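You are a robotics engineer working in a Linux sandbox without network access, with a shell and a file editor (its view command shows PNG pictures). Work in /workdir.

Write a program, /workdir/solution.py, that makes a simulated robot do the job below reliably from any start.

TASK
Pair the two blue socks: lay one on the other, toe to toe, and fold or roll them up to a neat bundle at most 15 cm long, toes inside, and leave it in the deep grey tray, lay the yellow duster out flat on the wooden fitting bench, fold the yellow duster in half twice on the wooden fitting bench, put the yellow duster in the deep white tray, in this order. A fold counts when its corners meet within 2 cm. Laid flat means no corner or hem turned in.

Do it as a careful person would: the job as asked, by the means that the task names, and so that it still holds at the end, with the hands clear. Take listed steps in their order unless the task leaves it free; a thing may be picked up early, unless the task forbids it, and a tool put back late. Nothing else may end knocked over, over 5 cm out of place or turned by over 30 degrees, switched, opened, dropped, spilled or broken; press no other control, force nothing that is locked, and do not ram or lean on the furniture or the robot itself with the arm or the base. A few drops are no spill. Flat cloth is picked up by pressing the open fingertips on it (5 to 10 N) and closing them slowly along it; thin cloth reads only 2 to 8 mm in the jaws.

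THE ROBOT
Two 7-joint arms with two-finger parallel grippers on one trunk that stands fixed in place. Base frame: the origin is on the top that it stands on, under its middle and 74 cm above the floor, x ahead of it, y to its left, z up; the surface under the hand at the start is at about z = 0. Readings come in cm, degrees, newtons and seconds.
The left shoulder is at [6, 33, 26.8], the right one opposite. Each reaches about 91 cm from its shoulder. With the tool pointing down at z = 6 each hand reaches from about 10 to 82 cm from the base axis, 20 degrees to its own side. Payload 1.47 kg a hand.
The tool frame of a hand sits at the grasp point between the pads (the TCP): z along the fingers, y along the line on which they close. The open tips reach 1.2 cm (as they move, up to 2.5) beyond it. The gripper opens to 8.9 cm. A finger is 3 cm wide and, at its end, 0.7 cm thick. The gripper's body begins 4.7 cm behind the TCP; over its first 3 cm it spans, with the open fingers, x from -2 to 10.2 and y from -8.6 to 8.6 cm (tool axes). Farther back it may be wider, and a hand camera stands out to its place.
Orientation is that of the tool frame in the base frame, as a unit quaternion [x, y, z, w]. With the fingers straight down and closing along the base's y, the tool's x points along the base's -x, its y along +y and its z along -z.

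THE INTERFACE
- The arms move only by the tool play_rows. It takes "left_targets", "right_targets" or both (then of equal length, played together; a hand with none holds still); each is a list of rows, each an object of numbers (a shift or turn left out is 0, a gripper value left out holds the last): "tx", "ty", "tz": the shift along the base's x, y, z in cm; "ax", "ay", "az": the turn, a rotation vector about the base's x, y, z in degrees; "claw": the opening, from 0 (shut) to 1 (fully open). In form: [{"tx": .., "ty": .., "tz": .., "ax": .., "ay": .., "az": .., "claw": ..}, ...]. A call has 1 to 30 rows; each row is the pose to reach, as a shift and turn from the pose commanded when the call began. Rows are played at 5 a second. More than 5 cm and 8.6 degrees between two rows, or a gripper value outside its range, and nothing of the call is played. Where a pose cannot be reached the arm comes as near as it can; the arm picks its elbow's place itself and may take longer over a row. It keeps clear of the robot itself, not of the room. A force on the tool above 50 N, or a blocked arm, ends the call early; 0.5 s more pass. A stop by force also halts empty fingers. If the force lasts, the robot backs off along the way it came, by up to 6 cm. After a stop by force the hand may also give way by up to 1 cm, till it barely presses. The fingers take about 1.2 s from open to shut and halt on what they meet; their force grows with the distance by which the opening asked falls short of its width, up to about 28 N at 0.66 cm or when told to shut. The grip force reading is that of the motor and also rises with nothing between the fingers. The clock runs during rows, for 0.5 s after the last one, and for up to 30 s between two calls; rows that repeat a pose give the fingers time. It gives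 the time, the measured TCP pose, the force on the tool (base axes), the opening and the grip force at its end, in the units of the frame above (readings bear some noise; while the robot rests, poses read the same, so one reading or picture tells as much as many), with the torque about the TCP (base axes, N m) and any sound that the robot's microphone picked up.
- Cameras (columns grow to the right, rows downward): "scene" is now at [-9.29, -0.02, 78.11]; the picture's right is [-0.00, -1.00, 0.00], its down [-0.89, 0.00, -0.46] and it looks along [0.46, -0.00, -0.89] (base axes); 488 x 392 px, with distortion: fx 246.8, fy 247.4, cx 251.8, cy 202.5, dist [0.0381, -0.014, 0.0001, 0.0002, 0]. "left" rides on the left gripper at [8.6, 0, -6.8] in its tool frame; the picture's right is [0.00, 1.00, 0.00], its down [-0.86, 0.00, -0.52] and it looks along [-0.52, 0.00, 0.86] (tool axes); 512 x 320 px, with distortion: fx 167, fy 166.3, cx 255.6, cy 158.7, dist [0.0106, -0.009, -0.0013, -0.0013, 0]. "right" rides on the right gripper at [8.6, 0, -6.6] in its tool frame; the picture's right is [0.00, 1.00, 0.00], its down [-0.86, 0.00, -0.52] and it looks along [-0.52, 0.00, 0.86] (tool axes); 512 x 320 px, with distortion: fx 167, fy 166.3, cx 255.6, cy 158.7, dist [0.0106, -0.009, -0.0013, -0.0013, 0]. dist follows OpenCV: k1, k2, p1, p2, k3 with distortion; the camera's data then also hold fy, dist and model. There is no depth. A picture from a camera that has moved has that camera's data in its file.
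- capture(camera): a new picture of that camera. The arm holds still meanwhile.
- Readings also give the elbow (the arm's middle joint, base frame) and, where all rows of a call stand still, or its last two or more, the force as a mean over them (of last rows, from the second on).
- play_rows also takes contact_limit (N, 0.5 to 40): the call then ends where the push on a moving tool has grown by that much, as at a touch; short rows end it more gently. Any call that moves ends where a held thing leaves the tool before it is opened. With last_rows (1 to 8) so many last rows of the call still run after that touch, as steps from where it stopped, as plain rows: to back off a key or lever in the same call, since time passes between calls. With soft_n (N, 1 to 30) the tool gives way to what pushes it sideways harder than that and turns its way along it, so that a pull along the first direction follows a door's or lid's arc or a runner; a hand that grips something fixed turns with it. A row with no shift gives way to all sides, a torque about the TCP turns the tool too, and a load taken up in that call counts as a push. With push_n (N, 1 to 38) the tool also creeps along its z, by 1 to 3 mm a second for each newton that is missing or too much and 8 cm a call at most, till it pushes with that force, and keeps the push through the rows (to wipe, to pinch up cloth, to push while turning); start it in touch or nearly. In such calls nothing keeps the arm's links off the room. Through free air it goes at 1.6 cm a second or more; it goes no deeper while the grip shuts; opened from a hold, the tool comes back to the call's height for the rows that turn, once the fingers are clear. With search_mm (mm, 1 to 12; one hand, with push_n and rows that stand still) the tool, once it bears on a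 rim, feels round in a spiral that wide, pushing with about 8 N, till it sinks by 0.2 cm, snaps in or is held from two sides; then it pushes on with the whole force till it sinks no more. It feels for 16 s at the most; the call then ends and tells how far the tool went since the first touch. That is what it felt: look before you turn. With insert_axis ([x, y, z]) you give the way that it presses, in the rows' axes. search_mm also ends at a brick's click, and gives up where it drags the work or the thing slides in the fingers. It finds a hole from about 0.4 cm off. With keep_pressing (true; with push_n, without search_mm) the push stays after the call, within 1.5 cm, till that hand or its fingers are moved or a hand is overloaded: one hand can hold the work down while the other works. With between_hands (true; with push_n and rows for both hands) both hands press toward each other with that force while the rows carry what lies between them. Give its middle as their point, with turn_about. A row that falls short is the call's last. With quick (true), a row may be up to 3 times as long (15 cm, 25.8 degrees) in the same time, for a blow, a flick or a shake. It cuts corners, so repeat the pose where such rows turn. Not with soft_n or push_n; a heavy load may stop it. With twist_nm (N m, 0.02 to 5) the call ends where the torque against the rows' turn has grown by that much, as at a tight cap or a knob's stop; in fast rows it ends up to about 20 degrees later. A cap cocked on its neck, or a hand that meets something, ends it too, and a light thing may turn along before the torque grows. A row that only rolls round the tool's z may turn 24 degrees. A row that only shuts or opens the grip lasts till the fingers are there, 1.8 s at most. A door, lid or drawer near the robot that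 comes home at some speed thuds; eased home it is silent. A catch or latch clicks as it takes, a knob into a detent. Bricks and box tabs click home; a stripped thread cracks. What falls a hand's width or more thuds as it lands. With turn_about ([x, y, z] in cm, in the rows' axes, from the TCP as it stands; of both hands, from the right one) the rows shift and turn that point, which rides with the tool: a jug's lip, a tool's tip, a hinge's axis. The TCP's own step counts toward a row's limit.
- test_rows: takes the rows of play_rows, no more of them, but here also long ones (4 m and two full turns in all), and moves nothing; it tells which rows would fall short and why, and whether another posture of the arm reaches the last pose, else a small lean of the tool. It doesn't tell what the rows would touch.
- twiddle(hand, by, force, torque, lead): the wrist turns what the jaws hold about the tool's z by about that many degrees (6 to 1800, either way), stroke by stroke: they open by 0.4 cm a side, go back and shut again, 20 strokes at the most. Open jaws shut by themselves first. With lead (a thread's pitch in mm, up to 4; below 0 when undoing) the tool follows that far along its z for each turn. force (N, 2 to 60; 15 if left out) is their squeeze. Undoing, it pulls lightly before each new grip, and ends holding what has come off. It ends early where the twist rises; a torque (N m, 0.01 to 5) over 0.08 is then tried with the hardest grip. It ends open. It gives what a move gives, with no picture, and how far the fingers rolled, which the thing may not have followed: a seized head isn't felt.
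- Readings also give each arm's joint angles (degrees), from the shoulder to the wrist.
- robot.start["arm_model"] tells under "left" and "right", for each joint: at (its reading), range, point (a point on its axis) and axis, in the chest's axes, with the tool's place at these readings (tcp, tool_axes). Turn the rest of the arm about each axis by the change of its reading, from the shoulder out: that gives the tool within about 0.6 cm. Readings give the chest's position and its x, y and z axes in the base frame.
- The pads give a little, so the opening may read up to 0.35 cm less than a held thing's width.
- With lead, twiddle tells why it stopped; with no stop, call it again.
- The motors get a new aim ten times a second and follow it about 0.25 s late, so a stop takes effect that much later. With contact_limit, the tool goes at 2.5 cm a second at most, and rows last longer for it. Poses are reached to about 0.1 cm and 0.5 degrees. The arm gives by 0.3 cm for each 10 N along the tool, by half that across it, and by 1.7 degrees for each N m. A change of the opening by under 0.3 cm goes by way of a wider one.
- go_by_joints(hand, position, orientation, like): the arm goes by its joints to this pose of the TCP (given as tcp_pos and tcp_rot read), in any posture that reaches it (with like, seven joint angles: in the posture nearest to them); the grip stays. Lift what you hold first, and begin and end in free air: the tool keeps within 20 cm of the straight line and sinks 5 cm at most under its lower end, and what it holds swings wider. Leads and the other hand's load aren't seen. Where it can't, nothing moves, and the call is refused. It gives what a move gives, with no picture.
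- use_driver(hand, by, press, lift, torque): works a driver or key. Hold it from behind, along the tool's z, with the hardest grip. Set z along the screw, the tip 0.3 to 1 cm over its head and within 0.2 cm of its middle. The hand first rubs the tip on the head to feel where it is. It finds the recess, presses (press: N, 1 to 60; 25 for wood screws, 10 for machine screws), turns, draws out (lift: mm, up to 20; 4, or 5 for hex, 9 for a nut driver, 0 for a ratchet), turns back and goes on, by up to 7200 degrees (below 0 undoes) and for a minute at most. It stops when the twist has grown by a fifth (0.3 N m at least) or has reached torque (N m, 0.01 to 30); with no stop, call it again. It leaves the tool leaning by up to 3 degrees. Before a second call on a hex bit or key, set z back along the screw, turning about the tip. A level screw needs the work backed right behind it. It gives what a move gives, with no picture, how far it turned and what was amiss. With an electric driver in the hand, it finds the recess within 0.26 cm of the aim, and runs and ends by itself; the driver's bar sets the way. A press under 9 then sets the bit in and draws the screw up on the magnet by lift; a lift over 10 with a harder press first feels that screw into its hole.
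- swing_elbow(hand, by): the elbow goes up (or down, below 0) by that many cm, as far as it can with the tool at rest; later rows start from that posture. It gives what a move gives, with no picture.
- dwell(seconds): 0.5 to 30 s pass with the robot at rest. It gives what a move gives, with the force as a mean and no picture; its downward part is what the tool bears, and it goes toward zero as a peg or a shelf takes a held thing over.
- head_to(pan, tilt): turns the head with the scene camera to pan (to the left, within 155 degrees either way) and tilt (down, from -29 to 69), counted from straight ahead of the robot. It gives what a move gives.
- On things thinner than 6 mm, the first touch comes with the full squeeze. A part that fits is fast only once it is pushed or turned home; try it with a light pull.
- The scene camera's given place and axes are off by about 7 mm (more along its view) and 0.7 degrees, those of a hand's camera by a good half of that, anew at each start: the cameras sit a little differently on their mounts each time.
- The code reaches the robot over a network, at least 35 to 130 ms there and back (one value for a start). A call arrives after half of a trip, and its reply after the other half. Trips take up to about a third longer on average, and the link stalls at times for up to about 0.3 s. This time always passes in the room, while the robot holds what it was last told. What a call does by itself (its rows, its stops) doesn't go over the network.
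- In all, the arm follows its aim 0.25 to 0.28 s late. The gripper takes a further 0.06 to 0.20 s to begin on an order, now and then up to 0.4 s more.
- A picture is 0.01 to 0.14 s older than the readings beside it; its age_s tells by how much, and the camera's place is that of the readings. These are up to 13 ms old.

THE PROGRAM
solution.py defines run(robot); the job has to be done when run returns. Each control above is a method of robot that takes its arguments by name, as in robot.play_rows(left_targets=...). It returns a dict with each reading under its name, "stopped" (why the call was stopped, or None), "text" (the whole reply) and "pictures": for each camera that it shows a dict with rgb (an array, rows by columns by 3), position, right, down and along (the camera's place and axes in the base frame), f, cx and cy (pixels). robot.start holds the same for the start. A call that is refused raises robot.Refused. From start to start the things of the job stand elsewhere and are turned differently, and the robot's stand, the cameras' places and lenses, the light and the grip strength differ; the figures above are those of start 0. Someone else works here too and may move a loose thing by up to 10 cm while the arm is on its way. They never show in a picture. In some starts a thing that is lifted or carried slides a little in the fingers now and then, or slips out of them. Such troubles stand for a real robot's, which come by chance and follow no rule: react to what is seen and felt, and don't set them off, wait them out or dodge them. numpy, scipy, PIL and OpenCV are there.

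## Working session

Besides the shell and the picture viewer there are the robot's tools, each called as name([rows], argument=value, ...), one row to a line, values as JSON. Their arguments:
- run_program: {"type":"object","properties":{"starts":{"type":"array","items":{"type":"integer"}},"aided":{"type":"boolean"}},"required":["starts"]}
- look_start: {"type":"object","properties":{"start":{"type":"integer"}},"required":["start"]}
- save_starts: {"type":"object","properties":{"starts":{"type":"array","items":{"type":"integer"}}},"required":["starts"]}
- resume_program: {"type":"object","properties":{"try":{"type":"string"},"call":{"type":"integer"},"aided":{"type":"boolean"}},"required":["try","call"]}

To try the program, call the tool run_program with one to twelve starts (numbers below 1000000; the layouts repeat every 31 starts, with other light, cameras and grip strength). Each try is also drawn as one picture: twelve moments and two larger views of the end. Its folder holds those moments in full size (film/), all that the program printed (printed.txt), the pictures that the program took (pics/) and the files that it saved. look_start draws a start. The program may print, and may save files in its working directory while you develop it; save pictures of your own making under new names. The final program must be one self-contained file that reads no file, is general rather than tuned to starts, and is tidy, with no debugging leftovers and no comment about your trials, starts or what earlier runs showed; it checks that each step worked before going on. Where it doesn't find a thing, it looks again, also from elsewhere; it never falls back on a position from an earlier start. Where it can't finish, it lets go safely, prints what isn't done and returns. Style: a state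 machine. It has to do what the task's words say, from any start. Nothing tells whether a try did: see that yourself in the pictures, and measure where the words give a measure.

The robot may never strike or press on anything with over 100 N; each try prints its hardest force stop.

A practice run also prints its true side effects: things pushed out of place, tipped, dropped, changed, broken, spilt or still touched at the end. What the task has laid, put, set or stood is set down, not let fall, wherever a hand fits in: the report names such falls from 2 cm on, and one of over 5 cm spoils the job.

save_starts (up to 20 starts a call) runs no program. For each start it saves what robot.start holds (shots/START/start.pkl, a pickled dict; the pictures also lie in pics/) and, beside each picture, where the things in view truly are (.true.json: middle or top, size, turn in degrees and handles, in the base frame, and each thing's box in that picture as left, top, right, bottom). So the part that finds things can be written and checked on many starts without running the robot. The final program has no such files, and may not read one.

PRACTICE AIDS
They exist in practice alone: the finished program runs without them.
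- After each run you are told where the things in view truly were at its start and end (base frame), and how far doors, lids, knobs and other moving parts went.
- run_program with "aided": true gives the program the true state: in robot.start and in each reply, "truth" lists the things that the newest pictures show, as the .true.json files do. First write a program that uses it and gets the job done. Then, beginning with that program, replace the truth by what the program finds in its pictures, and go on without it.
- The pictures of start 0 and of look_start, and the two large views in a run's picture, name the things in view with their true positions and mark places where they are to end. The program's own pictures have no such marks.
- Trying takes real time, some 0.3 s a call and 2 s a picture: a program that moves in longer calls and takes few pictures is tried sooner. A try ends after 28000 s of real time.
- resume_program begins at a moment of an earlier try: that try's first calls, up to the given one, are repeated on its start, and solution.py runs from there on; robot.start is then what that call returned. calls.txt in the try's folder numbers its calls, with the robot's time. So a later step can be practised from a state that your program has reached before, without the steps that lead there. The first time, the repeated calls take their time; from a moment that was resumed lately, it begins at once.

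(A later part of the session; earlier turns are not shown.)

```bash
cd /workdir; cat dev/v_seq.py; cat dev/lg.sh dev/rr.sh; ls runs | tail -14; grep -v '^\[' runs/037_start498/log.txt | grep -v '  like' | grep -v CPU | cut -c1-200 | head -150
```

```text
exec(open('/workdir/dev/t1.py').read())
import os,re,ast
# v_seq.py cols start... : top-down view of each duster inspection, with true corners (red) 
cols=int(sys.argv[1]); ims=[]; run=os.environ.get('R','*'); pat=os.environ.get('P','*inspect_duster*')
for s in sys.argv[2:]:
    for f in views(s,pat,run):
        v=pv(f); n=int(os.path.basename(f)[:3]); L=open(os.path.dirname(f)+'/../log.txt').read()
        m=re.search(r'\[%d\] capture.*\n(?:.*T blue.*\n)*\s+T yell (\[\[.*\]\])'%n,L)
        if not m: continue
        c=np.array(ast.literal_eval(m.group(1))); half=float(os.environ.get('H',23)); cell=float(os.environ.get('C',0.14)); ctr=(c[:,:2].max(0)+c[:,:2].min(0))/2
        g=Grid(ctr,half,cell); col,seen=v.from_above(g,0.3); im=np.ascontiguousarray(np.clip(col,0,255).astype(np.uint8)[::-1,::-1])
        px=lambda p:tuple(int(x) for x in (im.shape[0]-1-(p[:2]-g.origin)/cell)[::-1])
        for i,p in enumerate(c): cv2.circle(im,px(p),3,(255,0,0),1); text(im,str(i),tuple(np.array(px(p))+[4,4]))
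        text(im,f'{s} {n}'); ims.append(im)
tile(ims,cols)
#!/bin/bash
# lg.sh START [run]: compact log of the newest run of that start
d=$(ls -d /workdir/runs/${2:-*}_start$1 | tail -1)
sed -E 's/stopped in row//; s/; the c[a-z ]*  r/ r/; s/np.float64//g; s/array//g; s/([0-9]\.[0-9][0-9])[0-9]+/\1/g; s/play_rows/P/; s/the force on the tool changed by as much as was asked[^[]* ([lr]) \[/touch \1 [/' $d/log.txt | cut -c1-${W:-220}
#!/bin/bash
# rr.sh RUN: result lines of each start
cd /workdir; for d in runs/$1_start*; do s=${d##*start}; echo "--- $s L$((s%31)) $(grep -o ' t[0-9][0-9.]* ' $d/log.txt | tail -1) $(grep '^== ' $d/log.txt | grep -vE 'inspect|look|tray' | sed 's/== //; s/_duster//; s/fold_in_//; s/_socks/S/' | tr '\n' ' ')"; grep -E "^(R |SETBACK|\w*Error|NOIRON|${2:-XXX})" $d/log.txt | cut -c1-170; done
036_start491
036_start495
037_start496
037_start498
037_start499
037_start500
037_start503
037_start505
037_start506
037_start507
037_start509
037_start511
037_start515
037_start522
start 498 Wed Dec 23 00:02:30 2026
VAR {'REL': 3, 'RZ': 2.4, 'STOW': (1, 2, 3), 'TWIST': 0.35, 'QUARTERED': {'jaws': 5.0}}
== inspect_duster0
     T blue [[16.9, 88.0, 0.6], [34.3, 75.2, 0.2], [54.4, 85.1, 0.3], [50.6, 91.7, 0.6]] top 1.0 open 1.0
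     T blue [[16.9, 76.3, 0.6], [34.3, 63.5, 0.2], [54.4, 73.4, 0.3], [50.6, 80.0, 0.6]] top 1.0 open 1.0
     T yell [[60.4, 63.7, 1.5], [59.6, 53.0, 0.3], [40.4, 51.5, 0.5], [55.3, 67.5, 1.5]] top 5.6 open 0.3
SEEN [(253, [22.7, 18.1], 23.7)]
== drag_duster
     T blue [[16.9, 88.0, 0.6], [34.3, 75.2, 0.2], [54.4, 85.1, 0.3], [50.6, 91.7, 0.6]] top 1.0 open 1.0
     T blue [[16.9, 76.3, 0.6], [34.3, 63.5, 0.2], [54.4, 73.4, 0.3], [50.6, 80.0, 0.6]] top 1.0 open 1.0
     T yell [[60.4, 63.7, 1.5], [59.6, 53.0, 0.3], [40.4, 51.5, 0.5], [55.3, 67.5, 1.5]] top 5.6 open 0.3
== inspect_duster0
     T blue [[16.9, 88.0, 0.6], [34.3, 75.2, 0.2], [54.4, 85.1, 0.3], [50.6, 91.7, 0.6]] top 1.0 open 1.0
     T blue [[16.9, 76.3, 0.6], [34.3, 63.5, 0.2], [54.4, 73.4, 0.3], [50.6, 80.0, 0.6]] top 1.0 open 1.0
     T yell [[52.7, 30.2, 0.9], [52.3, 24.3, 0.3], [35.2, 12.7, 0.3], [27.5, 33.5, 0.5]] top 3.7 open 0.56
SEEN [(460, [25.7, 25.0], 30.1)]
== drag_duster
     T blue [[16.9, 88.0, 0.6], [34.3, 75.2, 0.2], [54.4, 85.1, 0.3], [50.6, 91.7, 0.6]] top 1.0 open 1.0
     T blue [[16.9, 76.3, 0.6], [34.3, 63.5, 0.2], [54.4, 73.4, 0.3], [50.6, 80.0, 0.6]] top 1.0 open 1.0
     T yell [[52.7, 30.2, 0.9], [52.3, 24.3, 0.3], [35.2, 12.7, 0.3], [27.5, 33.5, 0.5]] top 3.7 open 0.56
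== inspect_duster0
     T blue [[16.9, 88.0, 0.6], [34.3, 75.2, 0.2], [54.4, 85.1, 0.3], [50.6, 91.7, 0.6]] top 1.0 open 1.0
     T blue [[16.9, 76.3, 0.6], [34.3, 63.5, 0.2], [54.4, 73.4, 0.3], [50.6, 80.0, 0.6]] top 1.0 open 1.0
     T yell [[44.1, 21.5, 1.1], [48.2, 22.8, 0.3], [39.9, 3.0, 0.3], [40.8, -3.0, 1.5]] top 4.9 open 0.39
SEEN [(318, [27.4, 15.4], 27.9)]
SPREAD [42. 23.] -14.999999999999996 30.0
== spread_duster
     T blue [[16.9, 88.0, 0.6], [34.3, 75.2, 0.2], [54.4, 85.1, 0.3], [50.6, 91.7, 0.6]] top 1.0 open 1.0
     T blue [[16.9, 76.3, 0.6], [34.3, 63.5, 0.2], [54.4, 73.4, 0.3], [50.6, 80.0, 0.6]] top 1.0 open 1.0
     T yell [[44.1, 21.5, 1.1], [48.2, 22.8, 0.3], [39.9, 3.0, 0.3], [40.8, -3.0, 1.5]] top 4.9 open 0.39
     T blue [[16.9, 88.0, 0.6], [34.3, 75.2, 0.2], [54.4, 85.1, 0.3], [50.6, 91.7, 0.6]] top 1.0 open 1.0
     T blue [[16.9, 76.3, 0.6], [34.3, 63.5, 0.2], [54.4, 73.4, 0.3], [50.6, 80.0, 0.6]] top 1.0 open 1.0
     T yell [[44.1, 21.5, 1.1], [48.2, 22.8, 0.3], [39.9, 3.0, 0.3], [40.8, -3.0, 1.5]] top 4.9 open 0.39
== inspect_duster0
     T blue [[16.9, 88.0, 0.6], [34.3, 75.2, 0.2], [54.4, 85.1, 0.3], [50.6, 91.7, 0.6]] top 1.0 open 1.0
     T blue [[16.9, 76.3, 0.6], [34.3, 63.5, 0.2], [54.4, 73.4, 0.3], [50.6, 80.0, 0.6]] top 1.0 open 1.0
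     T yell [[40.9, 27.8, 0.3], [58.7, 37.3, 0.4], [38.5, 22.1, 0.4], [51.1, 1.9, 0.9]] top 3.1 open 0.49
SEEN [(402, [36.7, 18.5], 36.7)]
== peel_duster
     T blue [[16.9, 88.0, 0.6], [34.3, 75.2, 0.2], [54.4, 85.1, 0.3], [50.6, 91.7, 0.6]] top 1.0 open 1.0
     T blue [[16.9, 76.3, 0.6], [34.3, 63.5, 0.2], [54.4, 73.4, 0.3], [50.6, 80.0, 0.6]] top 1.0 open 1.0
     T yell [[40.9, 27.8, 0.3], [58.7, 37.3, 0.4], [38.5, 22.1, 0.4], [51.1, 1.9, 0.9]] top 3.1 open 0.49
== inspect_duster0
     T blue [[16.9, 88.0, 0.6], [34.3, 75.2, 0.2], [54.4, 85.1, 0.3], [50.6, 91.7, 0.6]] top 1.0 open 1.0
     T blue [[16.9, 76.3, 0.6], [34.3, 63.5, 0.2], [54.4, 73.4, 0.3], [50.6, 80.0, 0.6]] top 1.0 open 1.0
     T yell [[36.7, 50.2, 0.3], [38.4, 39.1, 0.3], [37.3, 21.8, 0.5], [33.7, 34.0, 0.8]] top 4.1 open 0.43
SEEN [(354, [30.7, 16.7], 33.5)]
== drag_duster
     T blue [[16.9, 88.0, 0.6], [34.3, 75.2, 0.2], [54.4, 85.1, 0.3], [50.6, 91.7, 0.6]] top 1.0 open 1.0
     T blue [[16.9, 76.3, 0.6], [34.3, 63.5, 0.2], [54.4, 73.4, 0.3], [50.6, 80.0, 0.6]] top 1.0 open 1.0
     T yell [[36.7, 50.2, 0.3], [38.4, 39.1, 0.3], [37.3, 21.8, 0.5], [33.7, 34.0, 0.8]] top 4.1 open 0.43
== inspect_duster0
     T blue [[16.9, 88.0, 0.6], [34.3, 75.2, 0.2], [54.4, 85.1, 0.3], [50.6, 91.7, 0.6]] top 1.0 open 1.0
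     T blue [[16.9, 76.3, 0.6], [34.3, 63.5, 0.2], [54.4, 73.4, 0.3], [50.6, 80.0, 0.6]] top 1.0 open 1.0
     T yell [[40.9, 18.8, 0.3], [48.2, 11.0, 0.3], [56.2, -7.1, 0.3], [45.9, 3.9, 0.6]] top 4.2 open 0.42
SEEN [(347, [33.2, 15.0], 34.0)]
== drag_duster
     T blue [[16.9, 88.0, 0.6], [34.3, 75.2, 0.2], [54.4, 85.1, 0.3], [50.6, 91.7, 0.6]] top 1.0 open 1.0
     T blue [[16.9, 76.3, 0.6], [34.3, 63.5, 0.2], [54.4, 73.4, 0.3], [50.6, 80.0, 0.6]] top 1.0 open 1.0
     T yell [[40.9, 18.8, 0.3], [48.2, 11.0, 0.3], [56.2, -7.1, 0.3], [45.9, 3.9, 0.6]] top 4.2 open 0.42
== inspect_duster0
     T blue [[16.9, 88.0, 0.6], [34.3, 75.2, 0.2], [54.4, 85.1, 0.3], [50.6, 91.7, 0.6]] top 1.0 open 1.0
     T blue [[16.9, 76.3, 0.6], [34.3, 63.5, 0.2], [54.4, 73.4, 0.3], [50.6, 80.0, 0.6]] top 1.0 open 1.0
     T yell [[32.7, 47.7, 0.3], [39.6, 37.2, 0.3], [42.2, 15.5, 0.3], [34.5, 31.7, 0.6]] top 3.9 open 0.46
SEEN [(363, [34.9, 14.7], 36.1)]
== peel_duster
     T blue [[16.9, 88.0, 0.6], [34.3, 75.2, 0.2], [54.4, 85.1, 0.3], [50.6, 91.7, 0.6]] top 1.0 open 1.0
     T blue [[16.9, 76.3, 0.6], [34.3, 63.5, 0.2], [54.4, 73.4, 0.3], [50.6, 80.0, 0.6]] top 1.0 open 1.0
     T yell [[32.7, 47.7, 0.3], [39.6, 37.2, 0.3], [42.2, 15.5, 0.3], [34.5, 31.7, 0.6]] top 3.9 open 0.46
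== inspect_duster0
     T blue [[16.9, 88.0, 0.6], [34.3, 75.2, 0.2], [54.4, 85.1, 0.3], [50.6, 91.7, 0.6]] top 1.0 open 1.0
     T blue [[16.9, 76.3, 0.6], [34.3, 63.5, 0.2], [54.4, 73.4, 0.3], [50.6, 80.0, 0.6]] top 1.0 open 1.0
     T yell [[39.5, 18.5, 0.3], [53.1, 10.7, 0.3], [62.7, -13.9, 0.4], [50.8, 1.6, 0.3]] top 3.1 open 0.58
SEEN [(461, [39.3, 15.7], 39.4)]
== drag_duster
     T blue [[16.9, 88.0, 0.6], [34.3, 75.2, 0.2], [54.4, 85.1, 0.3], [50.6, 91.7, 0.6]] top 1.0 open 1.0
     T blue [[16.9, 76.3, 0.6], [34.3, 63.5, 0.2], [54.4, 73.4, 0.3], [50.6, 80.0, 0.6]] top 1.0 open 1.0
     T yell [[39.5, 18.5, 0.3], [53.1, 10.7, 0.3], [62.7, -13.9, 0.4], [50.8, 1.6, 0.3]] top 3.1 open 0.58
== inspect_duster0
     T blue [[16.9, 88.0, 0.6], [34.3, 75.2, 0.2], [54.4, 85.1, 0.3], [50.6, 91.7, 0.6]] top 1.0 open 1.0
     T blue [[16.9, 76.3, 0.6], [34.3, 63.5, 0.2], [54.4, 73.4, 0.3], [50.6, 80.0, 0.6]] top 1.0 open 1.0
     T yell [[32.4, 48.1, 0.3], [43.9, 35.9, 0.3], [45.6, 9.9, 0.6], [40.9, 27.2, 0.3]] top 3.2 open 0.6
SEEN [(477, [39.9, 15.8], 39.9)]
== drag_duster
     T blue [[16.9, 88.0, 0.6], [34.3, 75.2, 0.2], [54.4, 85.1, 0.3], [50.6, 91.7, 0.6]] top 1.0 open 1.0
     T blue [[16.9, 76.3, 0.6], [34.3, 63.5, 0.2], [54.4, 73.4, 0.3], [50.6, 80.0, 0.6]] top 1.0 open 1.0
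     T yell [[32.4, 48.1, 0.3], [43.9, 35.9, 0.3], [45.6, 9.9, 0.6], [40.9, 27.2, 0.3]] top 3.2 open 0.6
== inspect_duster0
     T blue [[16.9, 88.0, 0.6], [34.3, 75.2, 0.2], [54.4, 85.1, 0.3], [50.6, 91.7, 0.6]] top 1.0 open 1.0
     T blue [[16.9, 76.3, 0.6], [34.3, 63.5, 0.2], [54.4, 73.4, 0.3], [50.6, 80.0, 0.6]] top 1.0 open 1.0
     T yell [[40.6, 24.8, 0.3], [53.6, 15.6, 0.3], [58.1, -11.8, 0.7], [51.7, 6.1, 0.3]] top 2.8 open 0.59
SEEN [(471, [40.1, 15.7], 40.1)]
== peel_duster
     T blue [[16.9, 88.0, 0.6], [34.3, 75.2, 0.2], [54.4, 85.1, 0.3], [50.6, 91.7, 0.6]] top 1.0 open 1.0
     T blue [[16.9, 76.3, 0.6], [34.3, 63.5, 0.2], [54.4, 73.4, 0.3], [50.6, 80.0, 0.6]] top 1.0 open 1.0
     T yell [[40.6, 24.8, 0.3], [53.6, 15.6, 0.3], [58.1, -11.8, 0.7], [51.7, 6.1, 0.3]] top 2.8 open 0.59
== inspect_duster0
     T blue [[16.9, 88.0, 0.6], [34.3, 75.2, 0.2], [54.4, 85.1, 0.3], [50.6, 91.7, 0.6]] top 1.0 open 1.0
     T blue [[16.9, 76.3, 0.6], [34.3, 63.5, 0.2], [54.4, 73.4, 0.3], [50.6, 80.0, 0.6]] top 1.0 open 1.0
     T yell [[31.9, 50.9, 0.3], [35.4, 35.6, 0.6], [48.9, 14.6, 0.9], [40.4, 33.3, 0.3]] top 1.9 open 0.65
SEEN [(528, [39.4, 18.0], 39.6)]
== drag_duster
     T blue [[16.9, 88.0, 0.6], [34.3, 75.2, 0.2], [54.4, 85.1, 0.3], [50.6, 91.7, 0.6]] top 1.0 open 1.0
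     T blue [[16.9, 76.3, 0.6], [34.3, 63.5, 0.2], [54.4, 73.4, 0.3], [50.6, 80.0, 0.6]] top 1.0 open 1.0
     T yell [[31.9, 50.9, 0.3], [35.4, 35.6, 0.6], [48.9, 14.6, 0.9], [40.4, 33.3, 0.3]] top 1.9 open 0.65
== inspect_duster0
     T blue [[16.9, 88.0, 0.6], [34.3, 75.2, 0.2], [54.4, 85.1, 0.3], [50.6, 91.7, 0.6]] top 1.0 open 1.0
     T blue [[16.9, 76.3, 0.6], [34.3, 63.5, 0.2], [54.4, 73.4, 0.3], [50.6, 80.0, 0.6]] top 1.0 open 1.0
     T yell [[45.4, 26.8, 0.3], [45.0, 10.9, 0.6], [55.4, -12.2, 0.9], [49.7, 7.9, 0.3]] top 1.8 open 0.65
SEEN [(527, [39.6, 18.9], 40.0)]
== drag_duster
     T blue [[16.9, 88.0, 0.6], [34.3, 75.2, 0.2], [54.4, 85.1, 0.3], [50.6, 91.7, 0.6]] top 1.0 open 1.0
     T blue [[16.9, 76.3, 0.6], [34.3, 63.5, 0.2], [54.4, 73.4, 0.3], [50.6, 80.0, 0.6]] top 1.0 open 1.0
     T yell [[45.4, 26.8, 0.3], [45.0, 10.9, 0.6], [55.4, -12.2, 0.9], [49.7, 7.9, 0.3]] top 1.8 open 0.65
== inspect_duster0
     T blue [[16.9, 88.0, 0.6], [34.3, 75.2, 0.2], [54.4, 85.1, 0.3], [50.6, 91.7, 0.6]] top 1.0 open 1.0
     T blue [[16.9, 76.3, 0.6], [34.3, 63.5, 0.2], [54.4, 73.4, 0.3], [50.6, 80.0, 0.6]] top 1.0 open 1.0
     T yell [[53.0, 48.6, 0.4], [47.3, 32.8, 0.6], [50.4, 8.2, 0.9], [50.9, 28.5, 0.3]] top 1.7 open 0.64
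SEEN [(525, [40.0, 17.7], 40.2)]
== peel_duster
     T blue [[16.9, 88.0, 0.6], [34.3, 75.2, 0.2], [54.4, 85.1, 0.3], [50.6, 91.7, 0.6]] top 1.0 open 1.0
     T blue [[16.9, 76.3, 0.6], [34.3, 63.5, 0.2], [54.4, 73.4, 0.3], [50.6, 80.0, 0.6]] top 1.0 open 1.0
     T yell [[53.0, 48.6, 0.4], [47.3, 32.8, 0.6], [50.4, 8.2, 0.9], [50.9, 28.5, 0.3]] top 1.7 open 0.64
== inspect_duster0
     T blue [[16.9, 88.0, 0.6], [34.3, 75.2, 0.2], [54.4, 85.1, 0.3], [50.6, 91.7, 0.6]] top 1.0 open 1.0
     T blue [[16.9, 76.3, 0.6], [34.3, 63.5, 0.2], [54.4, 73.4, 0.3], [50.6, 80.0, 0.6]] top 1.0 open 1.0
     T yell [[51.3, 20.8, 0.3], [56.7, 0.0, 0.3], [56.3, -12.1, 0.5], [56.4, -2.0, 0.3]] top 3.7 open 0.61
SEEN [(505, [33.0, 20.6], 34.2)]
SPREAD [38. 25.] 157.5 30.0
== spread_duster
     T blue [[16.9, 88.0, 0.6], [34.3, 75.2, 0.2], [54.4, 85.1, 0.3], [50.6, 91.7, 0.6]] top 1.0 open 1.0
     T blue [[16.9, 76.3, 0.6], [34.3, 63.5, 0.2], [54.4, 73.4, 0.3], [50.6, 80.0, 0.6]] top 1.0 open 1.0
     T yell [[51.3, 20.8, 0.3], [56.7, 0.0, 0.3], [56.3, -12.1, 0.5], [56.4, -2.0, 0.3]] top 3.7 open 0.61
     T blue [[16.9, 88.0, 0.6], [34.3, 75.2, 0.2], [54.4, 85.1, 0.3], [50.6, 91.7, 0.6]] top 1.0 open 1.0
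     T blue [[16.9, 76.3, 0.6], [34.3, 63.5, 0.2], [54.4, 73.4, 0.3], [50.6, 80.0, 0.6]] top 1.0 open 1.0
     T yell [[51.3, 20.8, 0.3], [56.7, 0.0, 0.3], [56.3, -12.1, 0.5], [56.4, -2.0, 0.3]] top 3.7 open 0.61
== inspect_duster0
     T blue [[16.9, 88.0, 0.6], [34.3, 75.2, 0.2], [54.4, 85.1, 0.3], [50.6, 91.7, 0.6]] top 1.0 open 1.0
     T blue [[16.9, 76.3, 0.6], [34.3, 63.5, 0.2], [54.4, 73.4, 0.3], [50.6, 80.0, 0.6]] top 1.0 open 1.0
     T yell [[30.2, 47.3, 0.5], [48.9, 28.8, 0.3], [29.4, 7.1, 1.0], [27.3, 21.0, 0.2]] top 1.9 open 0.78
SEEN [(632, [31.4, 26.7], 40.1)]
SPREAD [40. 21.] -22.499999999999986 30.0
end Wed Dec 23 00:25:59 2026
```

```bash
cd /workdir; cat src/b_vision.py
```

```text
# --------------------------------------------------------------------------------------------
# Pictures
# --------------------------------------------------------------------------------------------

BENCH_SIZE = np.array([134.0, 78.0])
WOOD = np.array([1.21, 1.0, 0.733])     # the bench's red, green and blue in neutral light


class Grid:
    """A square raster on a level plane; rows run along x and columns along y."""

    def __init__(self, centre, half, cell):
        self.cell = cell
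        self.origin = np.asarray(centre, float) - half
        steps = np.arange(int(2 * half / cell) + 1) * cell
        self.points = np.stack(np.meshgrid(self.origin[0] + steps, self.origin[1] + steps, indexing="ij"), -1)

    def sample(self, values, xy, outside=0.0):
        index = np.moveaxis((np.asarray(xy, float) - self.origin) / self.cell, -1, 0)
        flat = ndimage.map_coordinates(values.astype(np.float32), index.reshape(2, -1), order=1, cval=outside)
        return flat.reshape(index.shape[1:])

    def blobs(self, mask, least_area):
        """The connected parts of a mask, largest first."""
        labels, count = ndimage.label(mask)
        areas = np.bincount(labels.ravel(), minlength=count + 1)[1:] * self.cell ** 2
        return [labels == i + 1 for i in np.argsort(-areas) if areas[i] >= least_area]

    def outline(self, mask, spacing):
        """Evenly spaced points anticlockwise round a blob."""
        contours = cv2.findContours(mask.astype(np.uint8), cv2.RETR_EXTERNAL, cv2.CHAIN_APPROX_NONE)[0]
        points = self.origin + max(contours, key=len)[:, 0, ::-1] * self.cell
        points = ndimage.gaussian_filter1d(points, 1.2, axis=0, mode="wrap")
        if cross(points, np.roll(points, -1, axis=0)).sum() < 0:
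            points = points[::-1]
        loop = np.vstack([points, points[:1]])
        run = np.r_[0.0, np.cumsum(norm(np.diff(loop, axis=0)))]
        marks = np.linspace(0, run[-1], max(int(run[-1] / spacing), 8), endpoint=False)
        return np.stack([np.interp(marks, run, loop[:, k]) for k in range(2)], -1)


class View:
    """One picture with the place of its camera."""

    def __init__(self, picture):
        self.rgb = np.asarray(picture["rgb"], np.float32)
        self.position = np.array(picture["position"], float)
        self.axes = np.array([picture["right"], picture["down"], picture["along"]], float)
        self.focal = np.array([picture["f"], picture.get("fy", picture["f"])], float)
        self.middle = np.array([picture["cx"], picture["cy"]], float)
        self.lens = np.array(picture.get("dist", np.zeros(5)), float)
        self.blocked = np.zeros(self.rgb.shape[:2], bool)

    def project(self, points):
        local = (np.asarray(points, float) - self.position) @ self.axes.T
        depth = np.maximum(local[..., 2], 1e-3)
        x, y = local[..., 0] / depth, local[..., 1] / depth
        k1, k2, p1, p2, k3 = self.lens
        r2 = np.minimum(x * x + y * y, 4.5)
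        gain = 1 + r2 * (k1 + r2 * (k2 + r2 * k3))
        bent = np.stack([x * gain + 2 * p1 * x * y + p2 * (r2 + 2 * x * x),
                         y * gain + p1 * (r2 + 2 * y * y) + 2 * p2 * x * y], -1)
        return np.where(local[..., 2:] > 0.5, np.clip(bent * self.focal + self.middle, -1e4, 1e4), -1e4)

    def from_above(self, grid, z):
        """The colours of a level plane as seen from above, and where that plane is in view."""
        points = np.dstack([grid.points, np.full(grid.points.shape[:2], z)])
        pixels = self.project(points).astype(np.float32)
        colours = cv2.remap(cv2.GaussianBlur(self.rgb, (0, 0), 0.6), pixels, None, cv2.INTER_LINEAR)
        seen = cv2.remap((~self.blocked).astype(np.float32), pixels, None, cv2.INTER_LINEAR) > 0.99
        return colours + 4.0, seen

    def balance(self, bench):
        """Takes the colour cast out of the picture, judged by the bench's wood."""
        grid = Grid(bench.centre, 80.0, 1.0)
        colours, seen = self.from_above(grid, 0.0)
        tint = colours / colours[..., 1:2] / WOOD
        wood = seen & (bench.distance(grid.points) < -2.0) & (np.abs(np.log(tint)) < [0.13, 1.0, 0.2]).all(axis=-1)
        if wood.sum() > 100:
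            self.rgb = ((self.rgb + 4.0) / np.median(tint[wood], axis=0) - 4.0).astype(np.float32)

    def block(self, balls):
        """Marks the parts of the picture that balls cover."""
        canvas = self.blocked.astype(np.uint8)
        for centre, radius in zip(balls.centres, balls.radii):
            ray = direction(centre - self.position)
            side = direction(np.cross(ray, self.axes[1]))
            pixels = self.project(centre + 1.05 * radius * unit(np.arange(0.0, 360.0, 30.0)) @ [side, np.cross(ray, side)])
            if pixels.min() > -1e4:
                cv2.fillConvexPoly(canvas, cv2.convexHull(pixels.round().astype(np.int32)), 1)
        self.blocked = canvas > 0

    def block_fingers(self, tcp, rotation, opening):
        """Marks the parts of a hand camera's picture that its own gripper covers."""
        canvas = np.zeros(self.blocked.shape, np.uint8)
        end = finger_length(opening)
        for side in (-1, 1):
            corners = [[x, side * (opening / 2 + y), z] for x in (-1.7, 1.7)
                       for y, z in ((-0.15, end + 0.15), (1.1, end + 0.15), (-0.3, -4.7), (4.4, -4.7), (2.0, end - 2.5))]
            pixels = self.project(tcp + rotation.apply(corners))
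            cv2.fillConvexPoly(canvas, cv2.convexHull(pixels.round().astype(np.int32)), 1)
        canvas[int(self.project(tcp + rotation.apply([2.0, 0.0, -4.4]))[1]):] = 1
        self.blocked = canvas > 0

    def mount_error(self, tcp, rotation, opening):
        """How far a hand camera sits from its given place, in tool axes, judged by where its open
        fingertips appear. None if they do not stand out from what is behind them."""
        def expected(error):
            marks = []
            for side in (-1, 1):
                near = self.project(tcp + rotation.apply([1.43, side * (opening / 2 + 0.49), finger_length(opening)] - error))
                far = self.project(tcp + rotation.apply([-1.0, side * opening / 2, finger_length(opening)] - error))
                marks += [near[0], near[1], far[0]]
            return np.array(marks)

        found = []
        for side, (u, v, _) in zip((-1, 1), expected(np.zeros(3)).round().astype(int).reshape(2, 3)):
            window = cv2.GaussianBlur(self.rgb[v - 16:v + 44, u - 28:u + 28].max(axis=2), (0, 0), 0.6)
            window = cv2.resize(window, None, fx=4, fy=4, interpolation=cv2.INTER_CUBIC)
            dark, light = np.percentile(window, [12, 60])
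            labels, _ = ndimage.label(window < (dark + light) / 2)
            if light < 1.6 * dark or not labels[-1].any():
                return None
            rows, columns = np.nonzero(labels == np.bincount(labels[-1])[1:].argmax() + 1)
            innermost = columns.max() + 1 if side < 0 else columns.min()
            found += [(columns[rows < rows.min() + 10].mean() + 0.5) / 4 + u - 28.5,
                      rows.min() / 4 + v - 16.5, innermost / 4 + u - 28.5]
        fit = least_squares(lambda error: expected(error) - found, np.zeros(3))
        return fit.x if np.abs(fit.fun).max() < 1.5 and norm(fit.x) < 2.0 else None


def is_yellow(colours):
    red, green, blue = np.moveaxis(colours, -1, 0)
    fair = (green > 1.9 * blue) & (red < 1.55 * green) & (red > green) & (red > 35)
    return ndimage.binary_propagation(fair & (green > 2.25 * blue), mask=fair)


def is_blue(colours):
    red, green, blue = np.moveaxis(colours, -1, 0)
    sure = (blue > 1.42 * red) & (blue > 1.17 * green) & (blue > 30)
    sure = ndimage.binary_opening(sure, iterations=2)
    return ndimage.binary_dilation(sure, iterations=4, mask=blue > red)


@dataclass
class Corner:
    """A corner of an outline."""
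    xy: np.ndarray
    inward: np.ndarray      # along its bisector
    angle: float
    legs: tuple             # how far the outline runs straight before and after it
    blunt: float            # how far the outline stays from the point
    index: int

    def quality(self):
        """Near 1 for a sharp right angle with straight sides, as a cloth's own corner has."""
        sides = np.clip(np.array(self.legs) / 6.0, 0.0, 1.0) ** 0.7
        return float(np.exp(-((self.angle - 88) / 20) ** 2 - (max(self.blunt - 0.3, 0.0) / 0.45) ** 2) * sides.prod())


class Shape:
    """A patch of cloth as seen from above."""
    SPACING = 0.2           # of the outline's points
    SPAN = 9                # points to either side over which an angle is taken

    def __init__(self, grid, mask, seen):
        self.grid, self.mask, self.seen = grid, ndimage.binary_fill_holes(mask), seen
        self.points = grid.points[self.mask]
        self.area = len(self.points) * grid.cell ** 2
        self.centre = self.points.mean(axis=0)
        self.outline = grid.outline(self.mask, self.SPACING)
        self.unseen = grid.sample(ndimage.binary_erosion(seen, iterations=3), self.outline) < 0.5
        self.whole = not self.unseen.any()
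        self.box = Box.around(self.outline)

    def cut_at_notches(self):
        """The patches that it falls into when it is cut between its two sharpest notches."""
        angles = self.angles()
        notches = np.nonzero(angles == ndimage.maximum_filter1d(angles, 25, mode="wrap"))[0]
        ends = self.outline[notches[np.argsort(-angles[notches])[:2]]]
        ends = (ends + 0.5 * direction(ends - ends.mean(axis=0)) - self.grid.origin) / self.grid.cell
        mask = cv2.line(self.mask.astype(np.uint8), *map(tuple, ends[[0, -1], ::-1].round().astype(int).tolist()), 0, 2)
        return [Shape(self.grid, blob, self.seen) for blob in self.grid.blobs(mask > 0, 25.0)]

    def distance(self, xy):
        """How far points are outside it; below zero inside."""
        cells = ndimage.distance_transform_edt(~self.mask) - ndimage.distance_transform_edt(self.mask)
        return self.grid.sample(cells * self.grid.cell, xy, outside=50.0)

    def end(self, outward, start=None):
        """Where the outline crosses the line that leads outward from a point, or from the middle."""
        start = self.centre if start is None else start
        along, across = turned(self.points - start, -heading(outward)).T
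        return start + outward * along[np.abs(across) < 1.5].max()

    def tip(self, one, other):
        """Where its outermost edges meet at the corner that lies in two directions at right angles."""
        axes = np.array([one, other])
        inside = ((self.outline @ axes.T).max(axis=0) - 3.0) @ axes
        return self.end(one, inside) + self.end(other, inside) - inside

    def extent(self, along):
        """Its length along a direction and its width across that."""
        return np.ptp(turned(self.outline, -heading(along)), axis=0)

    def arc(self, index, start, end):
        """The outline from start to end cm after the point with this index."""
        first, last = round(start / self.SPACING), round(end / self.SPACING)
        step = 1 if last >= first else -1
        return self.outline[(index + np.arange(first, last + step, step)) % len(self.outline)]

    def straight_run(self, index, sign):
        length = 2.0
        while length < 40:
            points = self.arc(index, sign * 0.7, sign * (length + 0.5))
            middle, along = fit_line(points)
            if np.abs(cross(points - middle, along)).max() > 0.2 + 0.01 * length:
                break
            length += 0.5
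        return length

    def angles(self):
        """The inner angle at each point of the outline."""
        before, after = (np.roll(self.outline, shift, axis=0) - self.outline for shift in (self.SPAN, -self.SPAN))
        return (heading(before) - heading(after)) % 360

    def corners(self, widest=140.0):
        angles, span = self.angles(), self.SPAN
        sharpest = angles == ndimage.minimum_filter1d(angles, 2 * span + 1, mode="wrap")
        hidden = ndimage.maximum_filter1d(self.unseen.astype(int), 2 * span + 1, mode="wrap") > 0
        found = []
        for i in np.nonzero(sharpest & (angles < widest) & ~hidden)[0]:
            legs = [self.straight_run(i, sign) for sign in (-1, 1)]
            back, ahead = (fit_line(self.arc(i, sign * 0.7, sign * min(max(leg - 0.5, 2.0), 4.5)))
                           for sign, leg in zip((-1, 1), legs))
            point = meet(back, ahead)
            blunt = float(norm(self.arc(i, -1.5, 1.5) - point).min())
            found.append(Corner(point if blunt < 0.7 else self.outline[i], direction(back[1] + ahead[1]),
                                (heading(back[1]) - heading(ahead[1])) % 360, tuple(legs), blunt, int(i)))
        return found


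def cloth_in(view, colour, around, z=0.3, half=34.0, least_area=25.0):
    """The patches of a colour within a square on the bench, largest first."""
    grid = Grid(around, half, 0.1)
    colours, seen = view.from_above(grid, z)
    return [Shape(grid, blob, seen) for blob in grid.blobs(colour(colours) & seen, least_area)]


def shift_since(shape, view, colour, near):
    """How far a shape's outline round a point is out in a newer picture; None if it is not there."""
    grid = Grid(near, 9.0, 0.1)
    colours, seen = view.from_above(grid, 0.3)
    mask = ndimage.binary_opening(colour(colours) & seen, iterations=2)
    distance = ndimage.distance_transform_edt(~(mask & ndimage.binary_dilation(seen & ~mask))) * grid.cell
    points = shape.outline[norm(shape.outline - near) < norm(shape.outline - near).min() + 3.5]
    points = points[grid.sample(ndimage.binary_erosion(seen, iterations=6), points) > 0.5]
    if len(points) < 10 or not mask.any():
        return None
    shifts = Grid(np.zeros(2), 1.5, 0.1).points.reshape(-1, 2)
    misfit = np.minimum(grid.sample(distance, points + shifts[:, None], 1.0), 1.0).mean(axis=1)
    best = (misfit + 0.06 * norm(shifts)).argmin()
    return shifts[best] if misfit[best] < 0.5 else None


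def square_corners(shape):
    """The corners, in order, of a patch that has four square corners and straight sides; else None."""
    corners = sorted(sorted(shape.corners(), key=Corner.quality)[-4:], key=lambda corner: corner.index)
    if not shape.whole or len(corners) < 4 or min(corner.quality() for corner in corners) < 0.45:
        return None
    points = np.array([corner.xy for corner in corners])
    sides = np.roll(points, -1, axis=0) - points
    dents = cross(direction(sides)[:, None], shape.outline - points[:, None]).min(axis=0)
    return corners if np.abs(dents).max() < 1.3 else None


class Sock:
    """The middle line of a sock, or of two that lie on each other: from the toe by the bend to the cuff."""

    def __init__(self, shape, toward_cuff=None):
        self.shape, box = shape, shape.box
        along, across = box.local(shape.points).T
        marks = np.linspace(-1, 1, 15) * max(box.size[0] / 2 - 5.0, 1.0)
        slices = [across[np.abs(along - mark) < 0.5] for mark in marks]
        line = box.centre + turned(np.c_[marks, [piece.mean() for piece in slices]], box.angle)
        halves = fit_line(line[5::-1]), fit_line(line[-6:])
        self.bend = meet(*halves) if abs(cross(halves[0][1], halves[1][1])) > 0.4 else line[7]
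        ends = []
        for _, outward in halves:
            out = (shape.points - self.bend) @ outward
            blunt = np.sum(out > out.max() - 2.5) if toward_cuff is None else outward @ toward_cuff
            ends.append((blunt, outward, self.bend + outward * out.max()))
        (_, self.foot, self.toe), (_, self.leg, self.cuff) = sorted(ends, key=lambda end: end[0])
        self.chord = direction(self.cuff - self.toe)
        self.heel_side = np.sign(cross(self.chord, self.bend - self.toe))      # 1 on the chord's left
        self.length = norm(self.toe - self.bend) + norm(self.cuff - self.bend)
        self.width = max(np.ptp(piece) for piece in slices)

    def on_foot(self, back, aside):
        """The point that lies so far back from the toe, and so far from the middle line toward the sole."""
        return self.toe - self.foot * back - left_of(self.foot) * self.heel_side * aside


class Surfaces:
    """Where a level plane in a picture shows cloth, wood, or something grey or white."""

    def __init__(self, view, grid, z):
        colours, seen = view.from_above(grid, z)
        self.cloth = ndimage.binary_dilation(seen & (is_yellow(colours) | is_blue(colours)), iterations=round(1.0 / grid.cell))
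        bare = seen & ~self.cloth & (colours.max(axis=-1) > 30)
        self.warmth = np.log(colours[..., 0] / colours[..., 2])
        self.brightness = colours[..., 1]
        self.wood = bare & (self.warmth > max(np.percentile(np.r_[self.warmth[bare], 0.5], 88), 0.45) - 0.3)
        self.plain = bare & ~self.wood


def bench_in(views):
    """The rectangle of the wooden top that the robot stands on, from the head's pictures. It is
    fitted to the wood's edges together with the error in the camera's mounting."""
    grid = Grid((20.0, 10.0), 115.0, 0.5)
    woods = [ndimage.binary_opening(Surfaces(view, grid, 0.0).wood, iterations=3) for view in views]
    parts = grid.blobs(ndimage.binary_dilation(np.any(woods, axis=0), iterations=4), 3000.0)
    if not parts:
        return None
    rough = Box.around(grid.points[parts[0] & np.any(woods, axis=0)])
    rays = []
    for view, wood in zip(views, woods):
        edge = grid.points[ndimage.binary_dilation(~wood) & wood & ndimage.binary_erosion(view.from_above(grid, 0.0)[1], iterations=3)]
        edge = edge[np.abs(rough.distance(edge)) < 9.0][::3]
        rays.append((np.c_[edge, np.zeros(len(edge))] - view.position) @ view.axes.T)

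    def misfit(x, tolerance):
        bench, shift, twist = Box(x[:2], x[2], BENCH_SIZE), x[3:6], Rotation.from_rotvec(x[6:], degrees=True)
        parts = [x[3:] * tolerance * 0.4] * 8
        for view, local in zip(views, rays):
            origin, ray = view.position + shift @ view.axes, twist.apply(local) @ view.axes
            parts.append(bench.distance(origin[:2] - ray[:, :2] * origin[2] / ray[:, 2:]))
        return np.concatenate(parts)

    x = np.r_[rough.centre, rough.angle, np.zeros(6)]
    for tolerance in (4.0, 2.0, 1.0):
        x = least_squares(misfit, x, loss="arctan", f_scale=tolerance, args=(tolerance,)).x
    return Box(x[:2], x[2], BENCH_SIZE)


def tray_gone(view, tray):
    """Whether a picture shows the bench's wood where a tray should be."""
    grid = Grid(tray.centre, 30.0, 0.4)
    wood = ndimage.binary_opening(Surfaces(view, grid, TRAY_HEIGHT).wood, iterations=2)
    return np.sum(wood & (tray.distance(grid.points) < -1.5)) * grid.cell ** 2 > 12.0


def trays_in(view, bench, around):
    """The trays that a hand's picture shows near a point, each as (how white it is, its rim)."""
    grid = Grid(around, 42.0, 0.4)
    rim, foot = Surfaces(view, grid, TRAY_HEIGHT), Surfaces(view, grid, 0.0)
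    on_bench = bench.distance(grid.points) < 1.0
    plain = rim.plain & on_bench & ~foot.wood
    inside = (plain + 0.2 * rim.cloth - 3.0 * rim.wood - 0.7 * foot.wood - 1.0 * ~on_bench).astype(np.float32)
    outside = (rim.wood | foot.wood).astype(np.float32)
    offsets, trays = Grid(np.zeros(2), 18.0, grid.cell).points, []
    for _ in range(2):
        fits = []
        for angle in np.arange(0.0, 90.0, 2.5):
            beyond = Box(np.zeros(2), angle, np.full(2, TRAY_SIDE)).distance(offsets)
            score = sum(cv2.filter2D(values, -1, part.astype(np.float32), borderType=cv2.BORDER_CONSTANT)
                        for values, part in ((inside, beyond < 0), (outside, (beyond >= 0) & (beyond < 1.6))))
            fits.append((score.max(), Box(grid.points.reshape(-1, 2)[score.argmax()], angle, np.full(2, TRAY_SIDE))))
        tray = max(fits, key=lambda fit: fit[0])[1]
        within = tray.distance(grid.points) < -0.5
        if plain[within].mean() < max(0.5 * (~rim.cloth[within]).mean(), 0.1) or rim.wood[within].mean() > 0.05:
            break
        near, floor = rim.wood & (tray.distance(grid.points) < 12.0), plain & (tray.distance(grid.points) < -2.0 * rim.plain[within].mean())
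        brighter = np.percentile(rim.brightness[floor], 70) / np.median(rim.brightness[near])
        warmer = np.median(rim.warmth[floor]) - np.median(rim.warmth[near])
        trays.append(((brighter - 1.28) / 0.2 + (warmer + 0.51) / 0.05, tray))
        inside[within] = -3.0
    return trays
```

```bash
cd /workdir; R=037 C=0.2 python dev/v_seq.py 6 498
```

```text
(no output)
```

View /workdir/view/a.png

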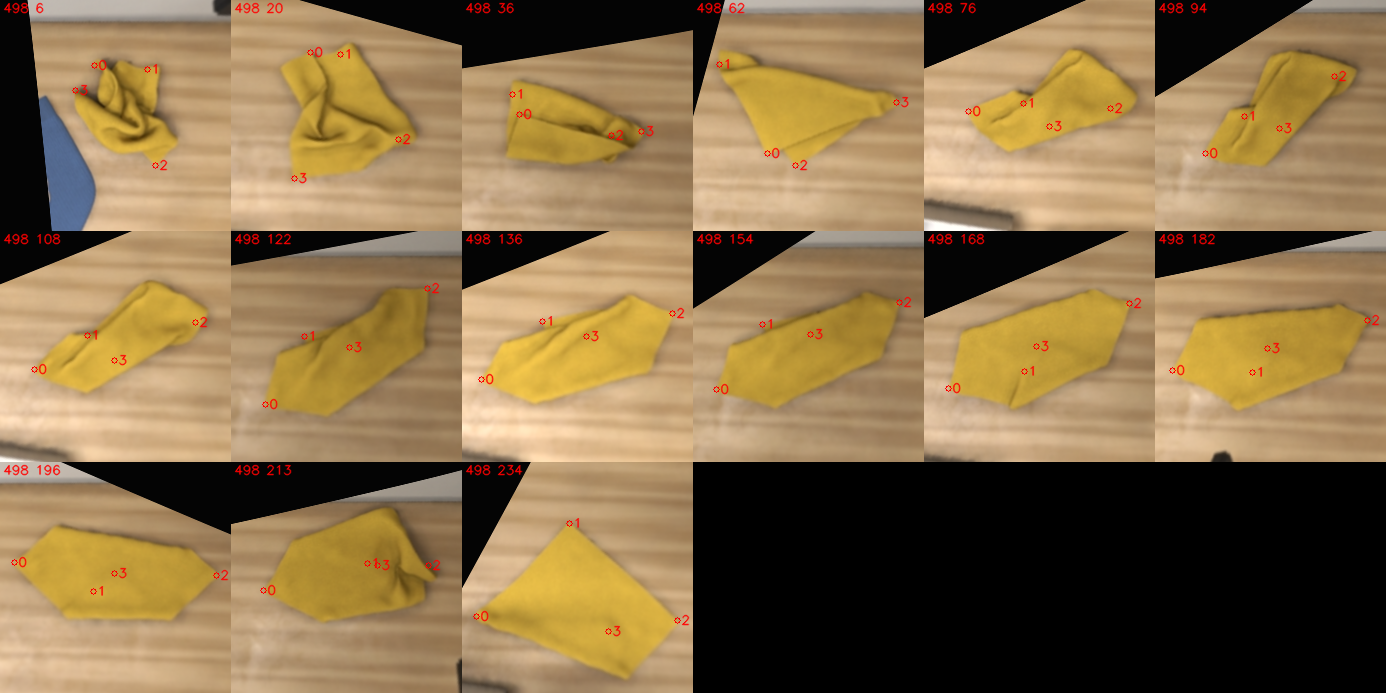

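```bash
cd /workdir; dev/rr.sh 037 | grep -- '---'; R=037 C=0.25 P='*inspect_duster0*' python dev/v_seq.py 9 506 509 496 499 500
```

```text
--- 496 L0  t525.4  drag spread half quarter check2 peel drag drag peel drag drag drag drag spread peel drag 
--- 498 L2  t519.0  drag drag spread peel drag drag peel drag drag peel drag drag peel spread 
--- 499 L3  t524.9  drag spread half quarter check2 stow check3 peel drag spread drag peel spread spread 
--- 500 L4  t533.9  drag drag spread half quarter check2 peel spread spread spread spread peel drag drag spread 
--- 503 L7  t486.8  drag spread half quarter check2 stow check3 peel drag spread spread half quarter check2 stow check3 
--- 505 L9  t433.8  drag spread half quarter check2 peel spread spread spread half quarter check2 stow check3 
--- 506 L10  t519.0  drag spread spread drag peel drag drag peel spread spread half 
--- 507 L11  t211.8  drag spread half quarter check2 stow 
--- 509 L13  t397.3  drag drag spread peel spread spread half quarter check2 stow check3 
--- 511 L15  t470.1  drag spread half quarter check2 stow check3 peel peel drag spread spread half quarter check2 stow check3 
--- 515 L19  t418.6  drag spread half quarter check2 peel spread spread half quarter check2 stow check3 
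--- 522 L26  t437.1  drag spread half quarter check2 stow check3 peel spread spread half quarter check2 stow check3 
```

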